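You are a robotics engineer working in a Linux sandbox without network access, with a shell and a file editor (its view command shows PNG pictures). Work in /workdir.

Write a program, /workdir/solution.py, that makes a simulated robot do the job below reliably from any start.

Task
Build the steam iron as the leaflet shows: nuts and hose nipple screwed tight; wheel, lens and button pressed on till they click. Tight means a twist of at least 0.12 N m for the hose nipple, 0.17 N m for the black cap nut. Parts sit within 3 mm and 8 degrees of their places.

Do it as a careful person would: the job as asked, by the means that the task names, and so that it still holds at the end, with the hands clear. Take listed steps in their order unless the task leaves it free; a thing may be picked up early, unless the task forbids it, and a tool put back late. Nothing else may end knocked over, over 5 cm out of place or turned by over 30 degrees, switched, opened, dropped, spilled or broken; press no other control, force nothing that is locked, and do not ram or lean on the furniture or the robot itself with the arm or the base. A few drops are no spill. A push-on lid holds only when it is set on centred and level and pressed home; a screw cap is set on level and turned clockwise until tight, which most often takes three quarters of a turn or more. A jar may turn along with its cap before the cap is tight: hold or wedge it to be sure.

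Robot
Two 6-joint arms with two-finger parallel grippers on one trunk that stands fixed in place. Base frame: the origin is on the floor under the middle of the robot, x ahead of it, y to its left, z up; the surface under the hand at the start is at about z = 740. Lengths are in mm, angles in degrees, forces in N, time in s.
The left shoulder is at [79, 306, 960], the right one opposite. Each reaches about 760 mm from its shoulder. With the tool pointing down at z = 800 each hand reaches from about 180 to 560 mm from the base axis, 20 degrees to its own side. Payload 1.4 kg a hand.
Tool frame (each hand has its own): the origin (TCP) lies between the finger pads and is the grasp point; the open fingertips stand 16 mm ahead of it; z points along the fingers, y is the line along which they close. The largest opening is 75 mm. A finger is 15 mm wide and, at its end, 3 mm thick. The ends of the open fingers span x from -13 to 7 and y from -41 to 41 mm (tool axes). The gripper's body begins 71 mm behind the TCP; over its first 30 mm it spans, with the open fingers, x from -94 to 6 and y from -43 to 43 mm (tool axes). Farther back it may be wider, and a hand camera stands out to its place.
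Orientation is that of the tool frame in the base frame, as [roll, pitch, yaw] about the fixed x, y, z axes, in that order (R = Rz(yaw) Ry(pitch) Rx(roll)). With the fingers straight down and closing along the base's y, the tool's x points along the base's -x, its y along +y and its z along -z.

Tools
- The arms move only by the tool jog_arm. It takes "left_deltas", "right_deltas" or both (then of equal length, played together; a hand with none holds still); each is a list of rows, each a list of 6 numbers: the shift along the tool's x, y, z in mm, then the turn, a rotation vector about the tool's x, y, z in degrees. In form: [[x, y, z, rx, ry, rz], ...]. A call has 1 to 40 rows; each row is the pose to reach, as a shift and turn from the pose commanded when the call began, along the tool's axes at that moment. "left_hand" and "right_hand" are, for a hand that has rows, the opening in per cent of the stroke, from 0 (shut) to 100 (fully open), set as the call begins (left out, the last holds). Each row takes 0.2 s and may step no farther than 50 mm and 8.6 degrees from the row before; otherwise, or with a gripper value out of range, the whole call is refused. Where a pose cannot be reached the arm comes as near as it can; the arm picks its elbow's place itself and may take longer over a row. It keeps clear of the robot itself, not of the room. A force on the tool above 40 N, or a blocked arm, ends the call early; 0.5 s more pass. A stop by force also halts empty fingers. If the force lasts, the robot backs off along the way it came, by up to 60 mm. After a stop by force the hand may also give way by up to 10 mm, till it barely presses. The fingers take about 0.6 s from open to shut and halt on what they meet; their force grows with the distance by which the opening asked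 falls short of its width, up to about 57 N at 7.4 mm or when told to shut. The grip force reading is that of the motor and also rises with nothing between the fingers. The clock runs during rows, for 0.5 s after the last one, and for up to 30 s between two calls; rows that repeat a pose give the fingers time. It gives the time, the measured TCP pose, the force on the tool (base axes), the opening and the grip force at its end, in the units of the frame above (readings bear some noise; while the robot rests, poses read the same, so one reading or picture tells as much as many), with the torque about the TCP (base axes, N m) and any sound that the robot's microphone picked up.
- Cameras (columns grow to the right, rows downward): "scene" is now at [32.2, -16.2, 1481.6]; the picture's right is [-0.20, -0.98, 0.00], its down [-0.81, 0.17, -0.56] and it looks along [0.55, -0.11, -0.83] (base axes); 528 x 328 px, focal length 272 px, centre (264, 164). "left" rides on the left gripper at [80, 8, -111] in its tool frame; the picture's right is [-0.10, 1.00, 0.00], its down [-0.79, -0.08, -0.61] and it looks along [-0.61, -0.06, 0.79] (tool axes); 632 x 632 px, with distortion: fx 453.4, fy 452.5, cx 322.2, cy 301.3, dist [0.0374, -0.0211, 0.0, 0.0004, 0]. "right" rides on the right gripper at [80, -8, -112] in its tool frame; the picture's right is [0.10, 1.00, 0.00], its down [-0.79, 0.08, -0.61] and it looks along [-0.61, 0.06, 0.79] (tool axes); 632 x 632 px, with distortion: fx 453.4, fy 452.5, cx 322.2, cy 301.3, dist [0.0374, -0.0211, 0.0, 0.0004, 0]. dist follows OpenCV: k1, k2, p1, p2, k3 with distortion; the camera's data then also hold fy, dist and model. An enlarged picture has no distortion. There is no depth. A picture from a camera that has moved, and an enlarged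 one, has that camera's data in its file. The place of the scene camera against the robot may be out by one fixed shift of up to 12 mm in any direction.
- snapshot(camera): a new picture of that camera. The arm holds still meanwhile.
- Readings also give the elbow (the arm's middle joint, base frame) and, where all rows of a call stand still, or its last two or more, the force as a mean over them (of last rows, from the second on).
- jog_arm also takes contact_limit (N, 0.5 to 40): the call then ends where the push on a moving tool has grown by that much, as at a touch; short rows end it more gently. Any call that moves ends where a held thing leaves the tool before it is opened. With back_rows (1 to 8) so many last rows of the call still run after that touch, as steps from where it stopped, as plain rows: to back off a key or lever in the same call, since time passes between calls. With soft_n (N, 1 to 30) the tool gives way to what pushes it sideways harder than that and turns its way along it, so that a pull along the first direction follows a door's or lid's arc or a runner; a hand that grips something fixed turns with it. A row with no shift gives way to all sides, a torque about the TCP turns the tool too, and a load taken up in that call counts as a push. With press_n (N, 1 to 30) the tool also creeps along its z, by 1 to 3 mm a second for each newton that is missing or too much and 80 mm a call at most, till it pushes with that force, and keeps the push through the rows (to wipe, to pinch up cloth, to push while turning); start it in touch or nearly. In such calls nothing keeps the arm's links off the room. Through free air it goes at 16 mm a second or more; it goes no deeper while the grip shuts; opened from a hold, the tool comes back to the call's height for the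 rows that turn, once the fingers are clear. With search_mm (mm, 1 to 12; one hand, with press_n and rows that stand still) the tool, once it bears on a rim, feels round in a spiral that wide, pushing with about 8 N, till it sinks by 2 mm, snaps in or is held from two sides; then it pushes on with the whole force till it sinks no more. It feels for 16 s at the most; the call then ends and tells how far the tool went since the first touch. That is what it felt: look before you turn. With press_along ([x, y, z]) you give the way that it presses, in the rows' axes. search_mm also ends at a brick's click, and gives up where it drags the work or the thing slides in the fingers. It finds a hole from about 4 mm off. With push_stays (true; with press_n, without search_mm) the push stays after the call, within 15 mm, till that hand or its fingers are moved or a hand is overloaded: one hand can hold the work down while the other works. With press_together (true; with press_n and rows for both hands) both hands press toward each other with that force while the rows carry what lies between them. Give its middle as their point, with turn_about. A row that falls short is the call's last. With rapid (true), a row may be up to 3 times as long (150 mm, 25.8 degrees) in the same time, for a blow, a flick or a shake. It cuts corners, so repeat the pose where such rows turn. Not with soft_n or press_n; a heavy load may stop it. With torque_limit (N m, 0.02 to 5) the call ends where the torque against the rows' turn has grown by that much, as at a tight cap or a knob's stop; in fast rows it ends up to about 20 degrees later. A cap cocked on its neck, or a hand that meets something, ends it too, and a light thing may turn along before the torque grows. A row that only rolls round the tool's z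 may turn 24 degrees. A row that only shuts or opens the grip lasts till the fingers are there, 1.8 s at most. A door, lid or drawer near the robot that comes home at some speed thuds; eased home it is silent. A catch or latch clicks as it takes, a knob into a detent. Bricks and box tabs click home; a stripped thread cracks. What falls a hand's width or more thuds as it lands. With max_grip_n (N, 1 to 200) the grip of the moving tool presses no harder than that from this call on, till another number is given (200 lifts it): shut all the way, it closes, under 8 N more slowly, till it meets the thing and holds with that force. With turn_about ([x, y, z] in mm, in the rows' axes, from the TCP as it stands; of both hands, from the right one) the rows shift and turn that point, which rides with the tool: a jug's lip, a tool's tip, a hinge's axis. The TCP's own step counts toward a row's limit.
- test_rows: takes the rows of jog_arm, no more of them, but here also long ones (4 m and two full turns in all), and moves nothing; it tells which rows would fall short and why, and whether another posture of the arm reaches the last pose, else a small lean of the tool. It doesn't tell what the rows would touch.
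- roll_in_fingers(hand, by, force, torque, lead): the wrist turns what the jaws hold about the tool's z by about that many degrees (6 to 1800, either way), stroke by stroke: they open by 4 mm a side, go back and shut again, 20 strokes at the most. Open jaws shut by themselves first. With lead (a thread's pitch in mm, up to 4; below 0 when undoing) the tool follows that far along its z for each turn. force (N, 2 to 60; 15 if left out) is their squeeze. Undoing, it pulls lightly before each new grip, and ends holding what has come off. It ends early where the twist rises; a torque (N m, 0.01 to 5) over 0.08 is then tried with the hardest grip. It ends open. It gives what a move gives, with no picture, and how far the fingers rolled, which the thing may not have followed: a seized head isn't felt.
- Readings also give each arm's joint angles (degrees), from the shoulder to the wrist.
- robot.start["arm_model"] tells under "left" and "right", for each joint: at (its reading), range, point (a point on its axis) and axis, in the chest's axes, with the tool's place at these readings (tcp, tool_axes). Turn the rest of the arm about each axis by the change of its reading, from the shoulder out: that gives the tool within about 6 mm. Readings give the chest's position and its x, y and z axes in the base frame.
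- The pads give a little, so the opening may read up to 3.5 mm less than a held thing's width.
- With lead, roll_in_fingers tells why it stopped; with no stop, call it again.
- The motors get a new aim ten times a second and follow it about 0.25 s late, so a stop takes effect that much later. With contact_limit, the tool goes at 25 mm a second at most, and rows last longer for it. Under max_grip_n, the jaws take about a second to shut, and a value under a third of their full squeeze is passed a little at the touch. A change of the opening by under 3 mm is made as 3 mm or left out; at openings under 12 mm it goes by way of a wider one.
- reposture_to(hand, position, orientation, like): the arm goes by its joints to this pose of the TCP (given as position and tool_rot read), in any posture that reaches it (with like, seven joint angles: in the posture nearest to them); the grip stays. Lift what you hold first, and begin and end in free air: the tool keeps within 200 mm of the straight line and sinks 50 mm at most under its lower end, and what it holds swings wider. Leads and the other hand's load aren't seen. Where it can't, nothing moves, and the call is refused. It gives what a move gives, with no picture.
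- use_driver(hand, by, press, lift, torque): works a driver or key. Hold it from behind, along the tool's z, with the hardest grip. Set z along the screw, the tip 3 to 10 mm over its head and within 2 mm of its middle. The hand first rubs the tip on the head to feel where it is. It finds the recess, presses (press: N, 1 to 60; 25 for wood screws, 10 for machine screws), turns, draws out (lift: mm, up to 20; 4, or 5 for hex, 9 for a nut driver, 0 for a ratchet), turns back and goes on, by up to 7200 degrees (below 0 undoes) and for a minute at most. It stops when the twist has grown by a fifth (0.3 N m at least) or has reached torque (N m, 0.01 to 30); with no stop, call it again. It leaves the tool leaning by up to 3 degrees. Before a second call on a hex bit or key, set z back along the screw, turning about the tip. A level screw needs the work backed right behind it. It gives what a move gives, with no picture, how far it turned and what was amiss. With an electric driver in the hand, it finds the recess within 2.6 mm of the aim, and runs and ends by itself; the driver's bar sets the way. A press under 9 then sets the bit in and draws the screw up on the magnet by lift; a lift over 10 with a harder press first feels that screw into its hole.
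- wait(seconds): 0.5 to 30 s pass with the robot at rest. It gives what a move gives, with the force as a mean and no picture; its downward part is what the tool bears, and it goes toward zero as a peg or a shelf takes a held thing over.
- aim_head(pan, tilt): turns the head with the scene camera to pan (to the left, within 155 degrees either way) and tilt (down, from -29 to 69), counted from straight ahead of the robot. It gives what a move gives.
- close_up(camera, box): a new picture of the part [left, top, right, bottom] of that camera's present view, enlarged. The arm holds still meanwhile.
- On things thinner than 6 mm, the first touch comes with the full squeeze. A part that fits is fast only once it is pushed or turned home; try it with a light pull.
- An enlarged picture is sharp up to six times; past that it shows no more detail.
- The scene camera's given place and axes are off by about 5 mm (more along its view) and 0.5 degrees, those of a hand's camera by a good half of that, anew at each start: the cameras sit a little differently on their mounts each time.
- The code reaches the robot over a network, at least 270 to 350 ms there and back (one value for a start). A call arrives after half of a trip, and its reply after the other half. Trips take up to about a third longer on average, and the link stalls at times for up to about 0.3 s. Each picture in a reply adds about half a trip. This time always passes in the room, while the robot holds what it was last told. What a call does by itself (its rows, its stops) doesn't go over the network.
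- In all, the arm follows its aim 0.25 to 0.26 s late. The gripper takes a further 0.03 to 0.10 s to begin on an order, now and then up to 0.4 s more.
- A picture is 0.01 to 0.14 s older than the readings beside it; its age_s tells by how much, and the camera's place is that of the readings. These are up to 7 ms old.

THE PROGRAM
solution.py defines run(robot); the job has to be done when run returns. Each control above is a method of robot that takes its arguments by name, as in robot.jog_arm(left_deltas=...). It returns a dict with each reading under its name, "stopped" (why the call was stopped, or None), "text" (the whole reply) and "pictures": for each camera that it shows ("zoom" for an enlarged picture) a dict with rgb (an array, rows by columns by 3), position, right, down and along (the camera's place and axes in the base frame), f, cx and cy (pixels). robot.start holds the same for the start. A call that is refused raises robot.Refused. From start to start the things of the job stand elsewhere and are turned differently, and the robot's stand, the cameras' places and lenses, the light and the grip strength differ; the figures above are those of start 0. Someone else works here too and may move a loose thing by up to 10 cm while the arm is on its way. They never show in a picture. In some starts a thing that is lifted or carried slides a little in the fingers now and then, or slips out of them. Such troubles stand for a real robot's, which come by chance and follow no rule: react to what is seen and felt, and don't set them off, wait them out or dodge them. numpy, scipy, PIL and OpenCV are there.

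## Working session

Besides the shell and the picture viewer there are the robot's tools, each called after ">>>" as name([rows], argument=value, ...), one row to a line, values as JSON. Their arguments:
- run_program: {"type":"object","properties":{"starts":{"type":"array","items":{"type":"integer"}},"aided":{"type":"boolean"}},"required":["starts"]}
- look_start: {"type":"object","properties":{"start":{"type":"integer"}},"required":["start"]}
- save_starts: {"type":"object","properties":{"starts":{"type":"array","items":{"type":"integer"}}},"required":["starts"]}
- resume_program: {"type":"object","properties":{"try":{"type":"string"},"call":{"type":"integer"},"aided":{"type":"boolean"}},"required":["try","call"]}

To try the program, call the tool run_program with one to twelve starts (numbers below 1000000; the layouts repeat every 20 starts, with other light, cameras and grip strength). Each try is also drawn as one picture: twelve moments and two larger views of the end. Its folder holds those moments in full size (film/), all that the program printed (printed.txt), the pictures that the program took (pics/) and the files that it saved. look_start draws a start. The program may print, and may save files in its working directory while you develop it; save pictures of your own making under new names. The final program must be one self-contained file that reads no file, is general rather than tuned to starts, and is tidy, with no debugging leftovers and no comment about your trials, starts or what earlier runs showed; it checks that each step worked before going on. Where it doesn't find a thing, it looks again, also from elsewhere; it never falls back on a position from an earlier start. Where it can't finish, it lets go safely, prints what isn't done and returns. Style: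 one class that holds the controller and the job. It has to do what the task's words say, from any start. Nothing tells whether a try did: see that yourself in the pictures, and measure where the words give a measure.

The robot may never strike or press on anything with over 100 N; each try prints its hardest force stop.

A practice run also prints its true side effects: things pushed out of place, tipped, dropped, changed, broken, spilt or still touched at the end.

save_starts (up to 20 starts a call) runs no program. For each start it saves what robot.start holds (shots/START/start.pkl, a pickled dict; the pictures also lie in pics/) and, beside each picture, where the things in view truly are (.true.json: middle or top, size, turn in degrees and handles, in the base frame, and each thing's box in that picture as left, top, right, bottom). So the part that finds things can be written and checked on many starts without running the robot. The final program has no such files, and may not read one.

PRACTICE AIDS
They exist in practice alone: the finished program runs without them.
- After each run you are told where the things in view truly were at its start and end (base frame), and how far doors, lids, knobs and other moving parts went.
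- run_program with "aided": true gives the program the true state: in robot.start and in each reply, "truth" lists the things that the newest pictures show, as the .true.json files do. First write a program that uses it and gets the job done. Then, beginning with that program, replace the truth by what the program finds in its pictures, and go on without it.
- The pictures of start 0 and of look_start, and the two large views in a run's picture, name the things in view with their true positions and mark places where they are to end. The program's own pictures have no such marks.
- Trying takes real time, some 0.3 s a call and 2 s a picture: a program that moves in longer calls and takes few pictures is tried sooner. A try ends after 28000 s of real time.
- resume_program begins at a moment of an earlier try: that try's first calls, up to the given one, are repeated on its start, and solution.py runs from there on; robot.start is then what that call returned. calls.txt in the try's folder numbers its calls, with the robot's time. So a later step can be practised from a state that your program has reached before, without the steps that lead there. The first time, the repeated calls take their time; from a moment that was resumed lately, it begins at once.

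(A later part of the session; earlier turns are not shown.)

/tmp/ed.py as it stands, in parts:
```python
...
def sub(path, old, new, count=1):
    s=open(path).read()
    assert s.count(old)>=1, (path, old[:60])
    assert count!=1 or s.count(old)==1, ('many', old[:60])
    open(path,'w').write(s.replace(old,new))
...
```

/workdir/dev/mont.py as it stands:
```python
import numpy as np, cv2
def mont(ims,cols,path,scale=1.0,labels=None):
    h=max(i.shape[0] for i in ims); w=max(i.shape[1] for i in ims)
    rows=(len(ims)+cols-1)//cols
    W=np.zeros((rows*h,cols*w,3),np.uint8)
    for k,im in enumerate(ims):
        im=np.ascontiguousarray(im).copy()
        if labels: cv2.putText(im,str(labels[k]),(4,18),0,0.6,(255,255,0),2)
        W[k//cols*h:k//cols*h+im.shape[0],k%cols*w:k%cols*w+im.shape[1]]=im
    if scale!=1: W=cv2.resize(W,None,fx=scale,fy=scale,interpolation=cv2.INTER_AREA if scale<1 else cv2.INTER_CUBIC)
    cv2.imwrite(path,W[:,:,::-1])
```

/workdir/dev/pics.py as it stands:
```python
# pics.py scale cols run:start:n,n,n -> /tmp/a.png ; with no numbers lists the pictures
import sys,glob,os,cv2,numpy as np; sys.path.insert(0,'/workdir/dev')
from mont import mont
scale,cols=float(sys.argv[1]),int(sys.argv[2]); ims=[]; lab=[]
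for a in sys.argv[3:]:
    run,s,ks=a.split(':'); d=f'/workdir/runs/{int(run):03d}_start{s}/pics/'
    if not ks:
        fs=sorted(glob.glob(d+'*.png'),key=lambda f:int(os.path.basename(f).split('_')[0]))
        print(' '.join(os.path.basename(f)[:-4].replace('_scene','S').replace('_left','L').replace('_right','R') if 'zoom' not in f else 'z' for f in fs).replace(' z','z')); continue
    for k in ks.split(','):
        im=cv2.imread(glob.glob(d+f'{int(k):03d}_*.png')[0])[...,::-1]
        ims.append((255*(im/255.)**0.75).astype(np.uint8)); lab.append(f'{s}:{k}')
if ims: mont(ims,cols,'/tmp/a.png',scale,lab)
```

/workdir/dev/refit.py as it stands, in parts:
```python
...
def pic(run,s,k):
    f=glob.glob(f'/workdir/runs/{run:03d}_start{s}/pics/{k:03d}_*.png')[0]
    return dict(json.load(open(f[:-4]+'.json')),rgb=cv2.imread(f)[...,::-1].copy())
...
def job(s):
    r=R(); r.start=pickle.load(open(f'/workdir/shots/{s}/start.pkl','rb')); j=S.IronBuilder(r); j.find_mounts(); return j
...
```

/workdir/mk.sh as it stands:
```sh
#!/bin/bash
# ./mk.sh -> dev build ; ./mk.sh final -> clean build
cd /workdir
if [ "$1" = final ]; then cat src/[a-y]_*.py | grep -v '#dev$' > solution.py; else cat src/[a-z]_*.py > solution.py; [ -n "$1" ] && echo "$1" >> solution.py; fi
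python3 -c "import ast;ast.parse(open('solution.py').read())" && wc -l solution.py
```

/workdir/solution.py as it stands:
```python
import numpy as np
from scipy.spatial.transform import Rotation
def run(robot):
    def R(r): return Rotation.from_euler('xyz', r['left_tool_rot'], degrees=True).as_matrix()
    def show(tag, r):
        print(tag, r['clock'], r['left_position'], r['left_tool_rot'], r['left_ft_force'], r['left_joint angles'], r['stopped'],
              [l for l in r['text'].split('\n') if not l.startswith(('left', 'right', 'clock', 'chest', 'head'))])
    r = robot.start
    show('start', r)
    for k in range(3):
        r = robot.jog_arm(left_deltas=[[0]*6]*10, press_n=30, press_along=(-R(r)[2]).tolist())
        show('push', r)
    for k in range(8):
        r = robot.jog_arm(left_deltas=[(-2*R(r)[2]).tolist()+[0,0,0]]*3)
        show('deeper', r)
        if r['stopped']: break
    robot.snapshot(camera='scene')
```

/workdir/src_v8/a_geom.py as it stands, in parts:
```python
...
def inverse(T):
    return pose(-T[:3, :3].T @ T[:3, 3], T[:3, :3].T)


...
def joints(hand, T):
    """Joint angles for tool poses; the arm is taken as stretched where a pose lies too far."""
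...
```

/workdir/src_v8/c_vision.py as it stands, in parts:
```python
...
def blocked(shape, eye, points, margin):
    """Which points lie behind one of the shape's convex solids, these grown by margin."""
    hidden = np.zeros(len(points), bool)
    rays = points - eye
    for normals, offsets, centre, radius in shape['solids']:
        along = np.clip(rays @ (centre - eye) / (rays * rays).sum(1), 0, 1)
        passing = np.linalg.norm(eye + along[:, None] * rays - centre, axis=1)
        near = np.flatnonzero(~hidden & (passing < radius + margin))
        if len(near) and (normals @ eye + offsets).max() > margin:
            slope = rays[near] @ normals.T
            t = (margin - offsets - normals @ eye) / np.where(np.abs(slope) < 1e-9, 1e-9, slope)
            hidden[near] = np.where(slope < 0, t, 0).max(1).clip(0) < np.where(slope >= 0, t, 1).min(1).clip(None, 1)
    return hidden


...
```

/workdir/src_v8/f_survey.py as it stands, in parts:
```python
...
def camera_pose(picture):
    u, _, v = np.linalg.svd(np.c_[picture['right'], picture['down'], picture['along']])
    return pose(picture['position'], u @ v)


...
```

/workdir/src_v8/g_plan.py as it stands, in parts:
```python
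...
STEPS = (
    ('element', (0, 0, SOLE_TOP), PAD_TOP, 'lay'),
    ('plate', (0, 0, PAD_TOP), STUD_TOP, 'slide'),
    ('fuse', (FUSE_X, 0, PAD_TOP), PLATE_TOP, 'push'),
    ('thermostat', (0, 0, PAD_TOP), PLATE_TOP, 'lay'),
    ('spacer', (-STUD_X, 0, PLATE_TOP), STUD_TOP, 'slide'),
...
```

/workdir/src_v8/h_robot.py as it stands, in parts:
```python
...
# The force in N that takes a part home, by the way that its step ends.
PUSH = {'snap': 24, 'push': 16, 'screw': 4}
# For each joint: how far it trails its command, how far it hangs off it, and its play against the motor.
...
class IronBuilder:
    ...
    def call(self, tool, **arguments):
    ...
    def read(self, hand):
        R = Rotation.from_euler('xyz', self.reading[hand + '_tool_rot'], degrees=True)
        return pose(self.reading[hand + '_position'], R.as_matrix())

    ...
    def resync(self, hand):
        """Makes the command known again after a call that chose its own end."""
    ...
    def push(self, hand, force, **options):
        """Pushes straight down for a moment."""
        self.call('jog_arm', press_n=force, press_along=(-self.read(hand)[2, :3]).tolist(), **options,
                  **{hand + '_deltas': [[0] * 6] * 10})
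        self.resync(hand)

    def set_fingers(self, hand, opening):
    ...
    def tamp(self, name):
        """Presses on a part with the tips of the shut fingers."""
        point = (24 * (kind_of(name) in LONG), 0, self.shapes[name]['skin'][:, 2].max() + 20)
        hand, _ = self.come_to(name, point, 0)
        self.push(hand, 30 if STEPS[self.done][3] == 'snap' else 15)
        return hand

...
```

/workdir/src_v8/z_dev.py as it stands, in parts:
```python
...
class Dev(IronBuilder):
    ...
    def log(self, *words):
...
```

View /tmp/a.png

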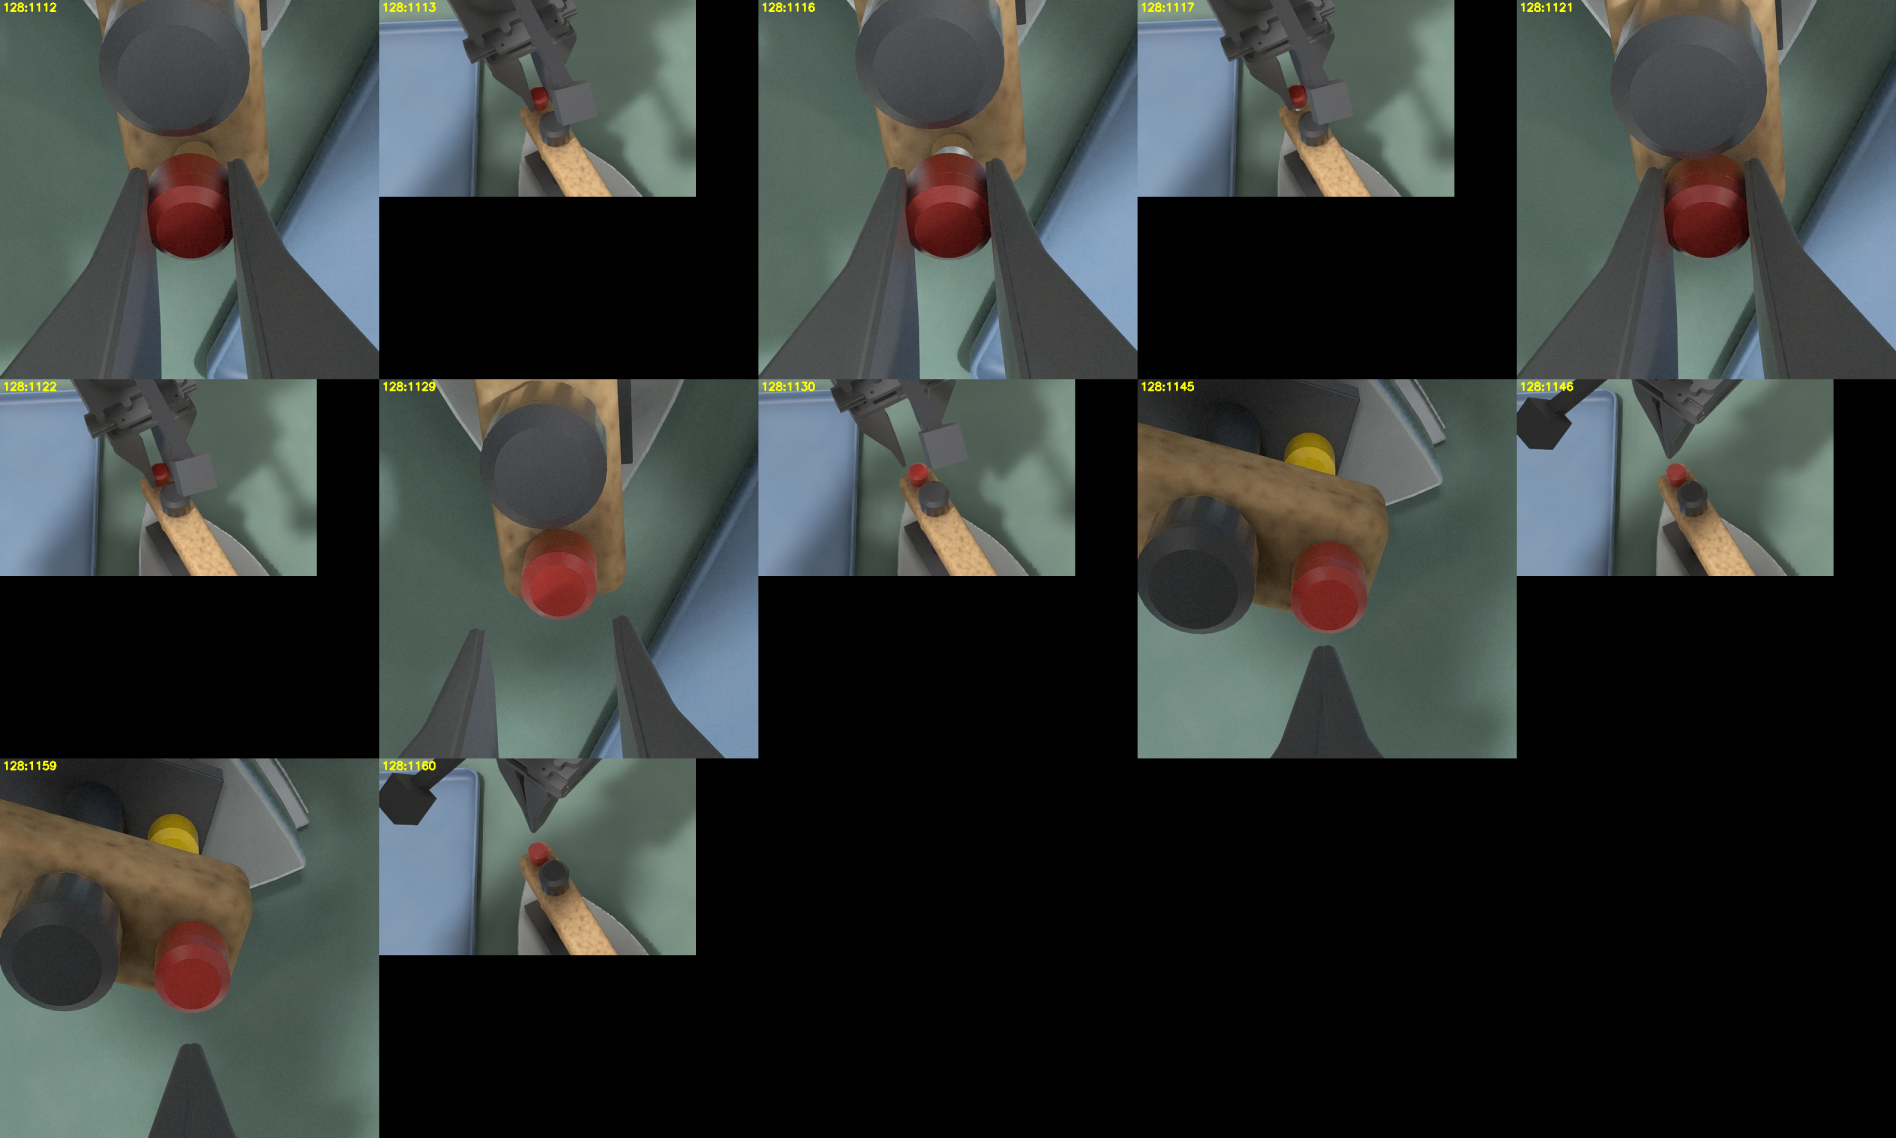

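```bash
cd /workdir && ls runs/024_start131/pics | grep png | sed -n 30,70p | tr '\n' ' '; python3 dev/pics.py 0.6 4 24:131:164,170,173,176,202,205,210,236
```

```text
113_zoom.png 117_left.png 118_zoom.png 119_zoom.png 137_left.png 138_zoom.png 139_zoom.png 142_left.png 147_left.png 150_left.png 151_left.png 152_zoom.png 153_zoom.png 155_left.png 164_left.png 170_left.png 173_right.png 176_right.png 194_scene.png 195_zoom.png 196_zoom.png 197_zoom.png 198_zoom.png 199_zoom.png 200_zoom.png 202_right.png 203_zoom.png 204_zoom.png 205_right.png 207_zoom.png 208_zoom.png 210_right.png 228_scene.png 229_zoom.png 230_zoom.png 231_zoom.png 232_zoom.png 233_zoom.png 234_zoom.png 236_right.png 238_right.png 
```

View /tmp/a.png

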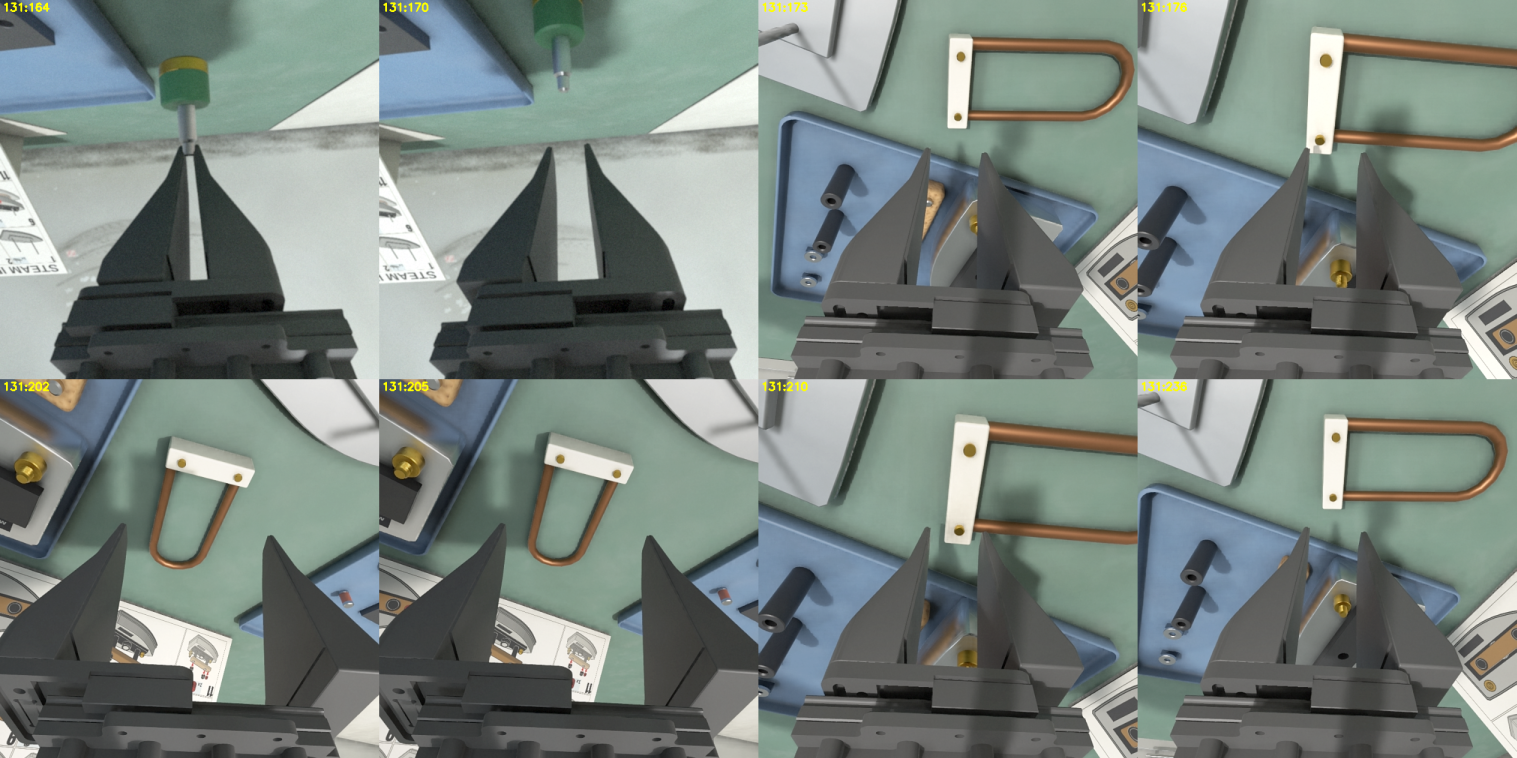

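```bash
cd /workdir && sed -n 150,215p runs/024_start131/calls.txt | awk '{printf "%s:%s:%s ", $1,$2,$4}'; ls runs/024_start131/film
```

```text
150:349.8:jog_arm 151:351.9:jog_arm 152:353.9:jog_arm 153:356.0:jog_arm 154:357.8:jog_arm 155:359.5:jog_arm 156:361.5:jog_arm 157:363.6:jog_arm 158:365.6:jog_arm 159:367.2:jog_arm 160:368.6:jog_arm 161:369.6:jog_arm 162:376.2:jog_arm 163:377.6:aim_head 164:377.9:snapshot 165:378.4:close_up 166:378.9:close_up 167:379.4:close_up 168:379.8:close_up 169:380.3:close_up 170:380.8:close_up 171:391.1:jog_arm 172:391.4:snapshot 173:391.9:close_up 174:392.4:close_up 175:399.8:snapshot 176:400.3:close_up 177:400.8:close_up 178:409.2:jog_arm 179:409.6:snapshot 180:412.1:jog_arm 181:414.1:jog_arm 182:416.1:jog_arm 183:418.2:jog_arm 184:420.2:jog_arm 185:421.9:jog_arm 186:423.7:jog_arm 187:425.4:jog_arm 188:427.0:jog_arm 189:429.0:jog_arm 190:431.2:jog_arm 191:433.3:jog_arm 192:434.5:jog_arm 193:435.8:jog_arm 194:442.5:jog_arm 195:443.8:aim_head 196:444.1:snapshot 197:444.6:close_up 198:445.1:close_up 199:445.6:close_up 200:446.1:close_up 201:446.6:close_up 202:447.1:close_up 203:457.6:jog_arm 204:457.9:snapshot 205:461.4:jog_arm 206:461.8:snapshot 207:464.5:jog_arm 208:466.5:jog_arm 209:468.6:jog_arm 210:470.6:jog_arm 211:472.2:jog_arm 212:474.3:jog_arm 213:476.1:jog_arm 214:477.8:jog_arm 215:479.8:jog_arm 00_0s.png
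01_43s.png
02_68s.png
03_90s.png
04_130s.png
05_182s.png
06_242s.png
07_308s.png
08_378s.png
09_469s.png
10_554s.png
11_640s.png
```

```bash
cd /workdir && ./mk.sh '
def run(robot):
    job = Dev(robot)
    hand = "right"
    job.resync(hand)
    q0 = job.angles[hand].copy()
    print("start", np.degrees(q0), job.read(hand)[:3, 3])
    T0 = job.read(hand)
    def step(T, n=4):
        r = job.jog(hand, [T] * n)
        q = joints(hand, job.read(hand))
        print("cmd", np.degrees(joints(hand, T)).round(1), "lag", np.degrees(joints(hand, T) - q).round(2), "mm", gap(job.read(hand), T)[:3].round(1), r["stopped"], [l for l in r["text"].split("\n") if not l.startswith(("left", "right", "clock", "chest", "head"))])
    base = q0.copy()
    base[1] -= 0.06
    for elbow in (45, 40, 36, 32, 28, 24, 20, 24, 28, 32, 36, 40):
        for ds in (0, 3, 0):
            q = base.copy()
            d = np.radians(elbow) - q[2]
            q[2] += d; q[1] += -d * 0.5 + np.radians(ds); q[3] += -d * 0.5 - np.radians(ds)
            step(forward(hand, q))
' && tail -3 solution.py
```

```text
2633 solution.py
            q[2] += d; q[1] += -d * 0.5 + np.radians(ds); q[3] += -d * 0.5 - np.radians(ds)
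            step(forward(hand, q))
```

>>> resume_program(try="024_start131", call=179)

```text
start 131: the program ran to its end; ended at 470 s after 37 calls; force stops 0; side effects: none; picture: runs/027_start131/film.png
truly, at the start (base frame, mm): soleplate middle [498.0, 19.0, 811.0], turned 154.0 degrees; heating element middle [610.0, 309.0, 755.0], turned -88.0 degrees; pressure plate middle [518.0, 317.0, 748.0], turned -88.0 degrees; thermal fuse middle [533.0, 200.0, 754.0], turned -88.0 degrees; steel cover middle [582.0, -232.0, 771.0], turned 89.0 degrees; cork handle middle [500.0, -222.0, 758.0], turned -90.0 degrees; handle post middle [421.0, -166.0, 766.0], turned -90.0 degrees; washer middle [407.0, -291.0, 753.0], turned -90.0 degrees; handle post middle [420.0, -226.0, 766.0], turned -90.0 degrees; washer middle [407.0, -343.0, 753.0], turned -90.0 degrees; black cap nut middle [393.0, 286.0, 753.0], turned 92.0 degrees; black cap nut middle [395.0, 211.0, 753.0], turned 92.0 degrees; thermostat wheel middle [463.0, 193.0, 751.0], turned 92.0 degrees; yellow lamp lens middle [452.0, 258.0, 750.0], turned 92.0 degrees; hose nipple middle [495.0, -343.0, 758.0], turned 90.0 degrees; red steam button middle [450.0, 313.0, 750.0], turned 92.0 degrees
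truly, at the end (base frame, mm): soleplate middle [378.0, 8.0, 811.0], turned -92.0 degrees; heating element middle [554.0, -26.0, 751.0], turned -159.0 degrees; pressure plate middle [516.0, 317.0, 748.0], turned -89.0 degrees; thermostat middle [527.0, 449.0, 763.0], turned 128.0 degrees; steel cover middle [582.0, -232.0, 771.0], turned 89.0 degrees; cork handle middle [500.0, -222.0, 758.0], turned -90.0 degrees; handle post middle [421.0, -166.0, 766.0], turned -90.0 degrees; handle post middle [420.0, -226.0, 766.0], turned -90.0 degrees; black cap nut middle [391.0, 287.0, 753.0], turned 91.0 degrees; black cap nut middle [393.0, 212.0, 753.0], turned 91.0 degrees; thermostat wheel middle [461.0, 194.0, 751.0], turned 91.0 degrees; yellow lamp lens middle [450.0, 258.0, 750.0], turned 91.0 degrees; hose nipple middle [495.0, -343.0, 758.0], turned 90.0 degrees; red steam button middle [448.0, 313.0, 750.0], turned 91.0 degrees; iron cover tray middle [525.0, -251.0, 748.0], turned -90.0 degrees; iron leaflet middle [818.0, -26.0, 873.0], turned -89.0 degrees
12  0.82 -2.78  1.32  0.03  0.06] mm [2.8 2.3 5. ] None []
cmd [22.9 75.1 28.  76.1  0.8 89.3] lag [ 0.08  0.09  2.66 -2.59  0.04  0.03] mm [ -0.4   0.5 -12.5] None []
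cmd [22.9 72.1 28.  79.1  0.8 89.3] lag [ 0.03 -4.8   8.65 -3.59  0.05 -0.01] mm [-5.  -1.9  4.4] None []
cmd [22.9 74.1 24.  81.1  0.8 89.3] lag [ 0.03 -2.83  4.71 -2.22  0.04 -0.02] mm [-0.9 -0.2  4.4] None []
cmd [22.9 77.1 24.  78.1  0.8 89.3] lag [ 0.01 -2.15  6.13 -4.42  0.04 -0.05] mm [ 1.1  0.4 -7.8] None []
cmd [22.9 74.1 24.  81.1  0.8 89.3] lag [ 0.03 -3.58  4.74 -2.01  0.03 -0.04] mm [-0.   0.1 10.9] None []
cmd [22.9 76.1 20.  83.1  0.8 89.3] lag [ 0.02 -1.99  1.65 -0.5   0.03 -0.04] mm [ 1.1  0.6 10.4] None []
cmd [22.9 79.1 20.  80.1  0.8 89.3] lag [-0.03 -0.23  0.86 -0.87  0.04  0.02] mm [ 1.2  0.1 -1.7] None []
cmd [22.9 76.1 20.  83.1  0.8 89.3] lag [ 0.04 -2.05 -0.08  0.19  0.12 -0.03] mm [ 4.5  2.  18.4] None []
cmd [22.9 74.1 24.  81.1  0.8 89.3] lag [ 0.03 -4.43  4.77 -2.19  0.12  0.06] mm [ 2.9  1.1 18.2] None []
cmd [22.9 77.1 24.  78.1  0.8 89.3] lag [ 0.03 -0.64 -1.74 -0.46  0.11 -0.05] mm [10.1  4.2 13.1] None []
cmd [22.9 74.1 24.  81.1  0.8 89.3] lag [ 0.01 -2.83  0.26  0.22  0.11  0.03] mm [ 5.4  2.  23.7] None []
cmd [22.9 72.1 28.  79.1  0.8 89.3] lag [ 0.1  -2.48 -0.26  0.5   0.11  0.02] mm [ 5.   2.7 22.8] None []
cmd [22.9 75.1 28.  76.1  0.8 89.3] lag [ 0.03  1.24 -1.96  0.38  0.04 -0.03] mm [ 2.6  1.3 -2.3] None []
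cmd [22.9 72.1 28.  79.1  0.8 89.3] lag [ 0.02 -1.32 -1.55  1.53  0.13  0.06] mm [ 3.2  1.2 18.3] None []
cmd [22.9 70.1 32.  77.1  0.8 89.3] lag [ 0.07 -1.38 -1.19  0.82  0.12 -0.  ] mm [ 4.6  2.3 17.2] None []
cmd [22.9 73.1 32.  74.1  0.8 89.3] lag [ 0.07  2.01 -3.06  1.3   0.05  0.02] mm [ 1.5  1.2 -4.3] None []
cmd [22.9 70.1 32.  77.1  0.8 89.3] lag [ 0.02 -0.1  -3.37  2.82  0.03 -0.04] mm [ 2.3  1.1 15.7] None []
cmd [22.9 68.1 36.  75.1  0.8 89.3] lag [ 0.04 -1.53 -0.67  1.06  0.13  0.07] mm [ 2.4  0.9 16.2] None []
cmd [22.9 71.1 36.  72.1  0.8 89.3] lag [-0.04  1.28 -0.5  -0.33  0.05  0.02] mm [ 0.1 -0.5 -9.1] None []
cmd [22.9 68.1 36.  75.1  0.8 89.3] lag [-0.03 -1.52 -0.71  1.59  0.03  0.01] mm [ 0.6 -0.2 16.4] None []
cmd [22.9 66.1 40.  73.1  0.8 89.3] lag [-0.05 -1.63 -0.38  0.47  0.12 -0.02] mm [ 4.1  0.9 15.7] None []
cmd [22.9 69.1 40.  70.1  0.8 89.3] lag [-0.12  1.04  0.07 -0.45  0.05 -0.06] mm [-0.8 -1.6 -9.4] None []
cmd [22.9 66.1 40.  73.1  0.8 89.3] lag [ 0.   -2.    0.33  0.63  0.13  0.04] mm [ 1.3  0.2 15.8] None []
```

```bash
cd /workdir && cut -c1-170 runs/027_start131/printed.txt | head -16; python3 - <<'EOF'
import sys; sys.path.insert(0,'/workdir/dev')
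from refit import *
j=job(126)
for k in (173,176,210,236,238):
    p=pic(24,131,k); hand='right'
    nominal=S.inverse(j.read(hand))@S.camera_pose(j.robot.start['pictures'][hand])
    T=S.camera_pose(p)@S.inverse(nominal); print(k,T[:3,3],np.degrees(S.joints(hand,T)))
EOF
```

```text
start [22.87 63.78 51.57 67.34  0.83 89.3 ] [497.3 -70.7 785.7]
cmd [22.9 63.6 45.  70.6  0.8 89.3] lag [ 0.03 -0.49 -2.02  1.67  0.03 -0.03] mm [ 3.3  1.6 13. ] None []
cmd [22.9 66.6 45.  67.6  0.8 89.3] lag [ 0.02  2.44 -2.04  0.36  0.05 -0.02] mm [  1.1   0.5 -12.1] None []
cmd [22.9 63.6 45.  70.6  0.8 89.3] lag [ 0.14 -0.38 -2.18  1.82  0.03 -0.02] mm [ 2.7  2.4 12.8] None []
cmd [22.9 66.1 40.  73.1  0.8 89.3] lag [ 0.15  1.58 -3.47  2.05  0.04 -0.  ] mm [2.1 2.2 1.7] None []
cmd [22.9 69.1 40.  70.1  0.8 89.3] lag [ 0.07  1.35 -1.48 -0.61  0.03  0.  ] mm [ 4.8  2.6 -5.2] None []
cmd [22.9 66.1 40.  73.1  0.8 89.3] lag [ 0.06 -1.69 -0.03  0.37  0.03 -0.01] mm [ 2.6  1.6 14.7] None []
cmd [22.9 68.1 36.  75.1  0.8 89.3] lag [ 0.05 -0.35 -0.96  0.67  0.03 -0.01] mm [1.9 1.1 7.3] None []
cmd [22.9 71.1 36.  72.1  0.8 89.3] lag [ 0.12  1.99 -1.55 -0.28  0.04 -0.03] mm [  1.7   1.7 -10.6] None []
cmd [22.9 68.1 36.  75.1  0.8 89.3] lag [ 0.11 -1.02 -1.32  1.7   0.03  0.05] mm [ 0.8  1.3 14.7] None []
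cmd [22.9 70.1 32.  77.1  0.8 89.3] lag [ 0.09  0.42 -3.41  1.95  0.03  0.02] mm [ 4.3  2.6 11.4] None []
cmd [22.9 73.1 32.  74.1  0.8 89.3] lag [ 0.09  2.95 -3.14  0.34  0.05  0.05] mm [  3.    2.1 -12.2] None []
cmd [22.9 70.1 32.  77.1  0.8 89.3] lag [ 0.19 -0.12 -2.35  1.13  0.03  0.02] mm [ 4.2  3.6 11.4] None []
cmd [22.9 72.1 28.  79.1  0.8 89.3] lag [ 0.12  0.82 -2.78  1.32  0.03  0.06] mm [2.8 2.3 5. ] None []
cmd [22.9 75.1 28.  76.1  0.8 89.3] lag [ 0.08  0.09  2.66 -2.59  0.04  0.03] mm [ -0.4   0.5 -12.5] None []
cmd [22.9 72.1 28.  79.1  0.8 89.3] lag [ 0.03 -4.8   8.65 -3.59  0.05 -0.01] mm [-5.  -1.9  4.4] None []
173 [487.62 -65.09 852.06] [23.37 52.47 57.97 68.97 -0.86 94.41]
176 [506.7  -71.33 793.14] [22.31 62.39 52.49 65.48  0.59 90.23]
210 [499.33 -70.62 784.71] [22.79 64.53 50.29 67.9   0.84 89.24]
236 [495.79 -61.93 851.05] [23.41 54.65 54.16 69.64 -0.57 91.88]
238 [515.36 -69.28 795.43] [22.22 65.07 46.69 67.86  0.77 87.41]
```

```bash
cd /workdir && cat /tmp/ed.py | head -20; python3 - <<'EOF'
import sys; sys.path.insert(0,'/tmp')
from ed import *
sub(V,'''    """Which points lie behind one of the shape's convex solids, these grown by margin."""''',
'''    """Which points lie behind one of the shape's convex solids, grown by margin; the eye's own housing hides none."""''')
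sub(V,"(normals @ eye + offsets).max() > margin:","(normals @ eye + offsets).max() > 20:")
sub(H,'''        """Pushes straight down for a moment."""
        self.call('jog_arm', press_n=force, press_along=(-self.read(hand)[2, :3]).tolist(), **options,
                  **{hand + '_deltas': [[0] * 6] * 10})
        self.resync(hand)
''','''        """Pushes straight down, till the soft arm has built up the force or the part has clicked."""
        for _ in range(1 if options else 4):
            reply = self.call('jog_arm', press_n=force, press_along=(-self.read(hand)[2, :3]).tolist(), **options,
                              **{hand + '_deltas': [[0] * 6] * 10})
            self.log('push', force, reply[hand + '_ft_force'], self.read(hand)[2, 3], self.snapped)  #dev
            if reply['stopped'] or self.snapped or reply[hand + '_ft_force'][2] > force - 3:
                break
        self.resync(hand)
''')
sub(H,"PUSH = {'snap': 24, 'push': 16, 'screw': 4}","PUSH = {'snap': 25, 'push': 18, 'screw': 4}")
sub(H,"self.push(hand, 30 if STEPS[self.done][3] == 'snap' else 15)","self.push(hand, {'snap': 33, 'push': 27}.get(STEPS[self.done][3], 12))")
EOF
./mk.sh "STOP_AT=1"
```

```text
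import re
def sub(path, old, new, count=1):
    s=open(path).read()
    assert s.count(old)>=1, (path, old[:60])
    assert count!=1 or s.count(old)==1, ('many', old[:60])
    open(path,'w').write(s.replace(old,new))
def between(path, start, end, new):
    s=open(path).read(); i=s.index(start); j=s.index(end,i) if end else len(s)
    open(path,'w').write(s[:i]+new+s[j:])
H='/workdir/src/h_robot.py'; G='/workdir/src/g_plan.py'; Z='/workdir/src/z_dev.py'; F='/workdir/src/f_survey.py'; V='/workdir/src/c_vision.py'; A='/workdir/src/a_geom.py'
2617 solution.py
```

>>> run_program(starts=[131])

```text
start 131: the program ran to its end; ended at 494 s after 220 calls; force stops 0; side effects: none; picture: runs/028_start131/film.png
truly, at the start (base frame, mm): soleplate middle [498.0, 19.0, 811.0], turned 154.0 degrees; heating element middle [610.0, 309.0, 755.0], turned -88.0 degrees; pressure plate middle [518.0, 317.0, 748.0], turned -88.0 degrees; thermal fuse middle [533.0, 200.0, 754.0], turned -88.0 degrees; steel cover middle [582.0, -232.0, 771.0], turned 89.0 degrees; cork handle middle [500.0, -222.0, 758.0], turned -90.0 degrees; handle post middle [421.0, -166.0, 766.0], turned -90.0 degrees; washer middle [407.0, -291.0, 753.0], turned -90.0 degrees; handle post middle [420.0, -226.0, 766.0], turned -90.0 degrees; washer middle [407.0, -343.0, 753.0], turned -90.0 degrees; black cap nut middle [393.0, 286.0, 753.0], turned 92.0 degrees; black cap nut middle [395.0, 211.0, 753.0], turned 92.0 degrees; thermostat wheel middle [463.0, 193.0, 751.0], turned 92.0 degrees; yellow lamp lens middle [452.0, 258.0, 750.0], turned 92.0 degrees; hose nipple middle [495.0, -343.0, 758.0], turned 90.0 degrees; red steam button middle [450.0, 313.0, 750.0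], turned 92.0 degrees
truly, at the end (base frame, mm): soleplate middle [385.0, 3.0, 811.0], turned -91.0 degrees; heating element middle [385.0, -11.0, 765.0], turned -92.0 degrees; pressure plate middle [500.0, 328.0, 748.0], turned -93.0 degrees; thermostat middle [692.0, 240.0, 763.0], turned 129.0 degrees; steel cover middle [582.0, -232.0, 771.0], turned 89.0 degrees; cork handle middle [500.0, -222.0, 758.0], turned -90.0 degrees; handle post middle [421.0, -166.0, 766.0], turned -90.0 degrees; handle post middle [420.0, -226.0, 766.0], turned -90.0 degrees; black cap nut middle [373.0, 307.0, 753.0], turned 87.0 degrees; black cap nut middle [369.0, 232.0, 753.0], turned 87.0 degrees; thermostat wheel middle [436.0, 209.0, 751.0], turned 87.0 degrees; iron cover tray middle [525.0, -251.0, 748.0], turned -90.0 degrees; iron element tray middle [490.0, 286.0, 748.0], turned -93.0 degrees; iron leaflet middle [818.0, -26.0, 873.0], turned -89.0 degrees
Setback: the left arm was stopped: stopped in row 7 (left hand): the held thing left the tool; the commanded pose is now the measured one
FAILED at step 1 ZeroDivisionError('stop')
```

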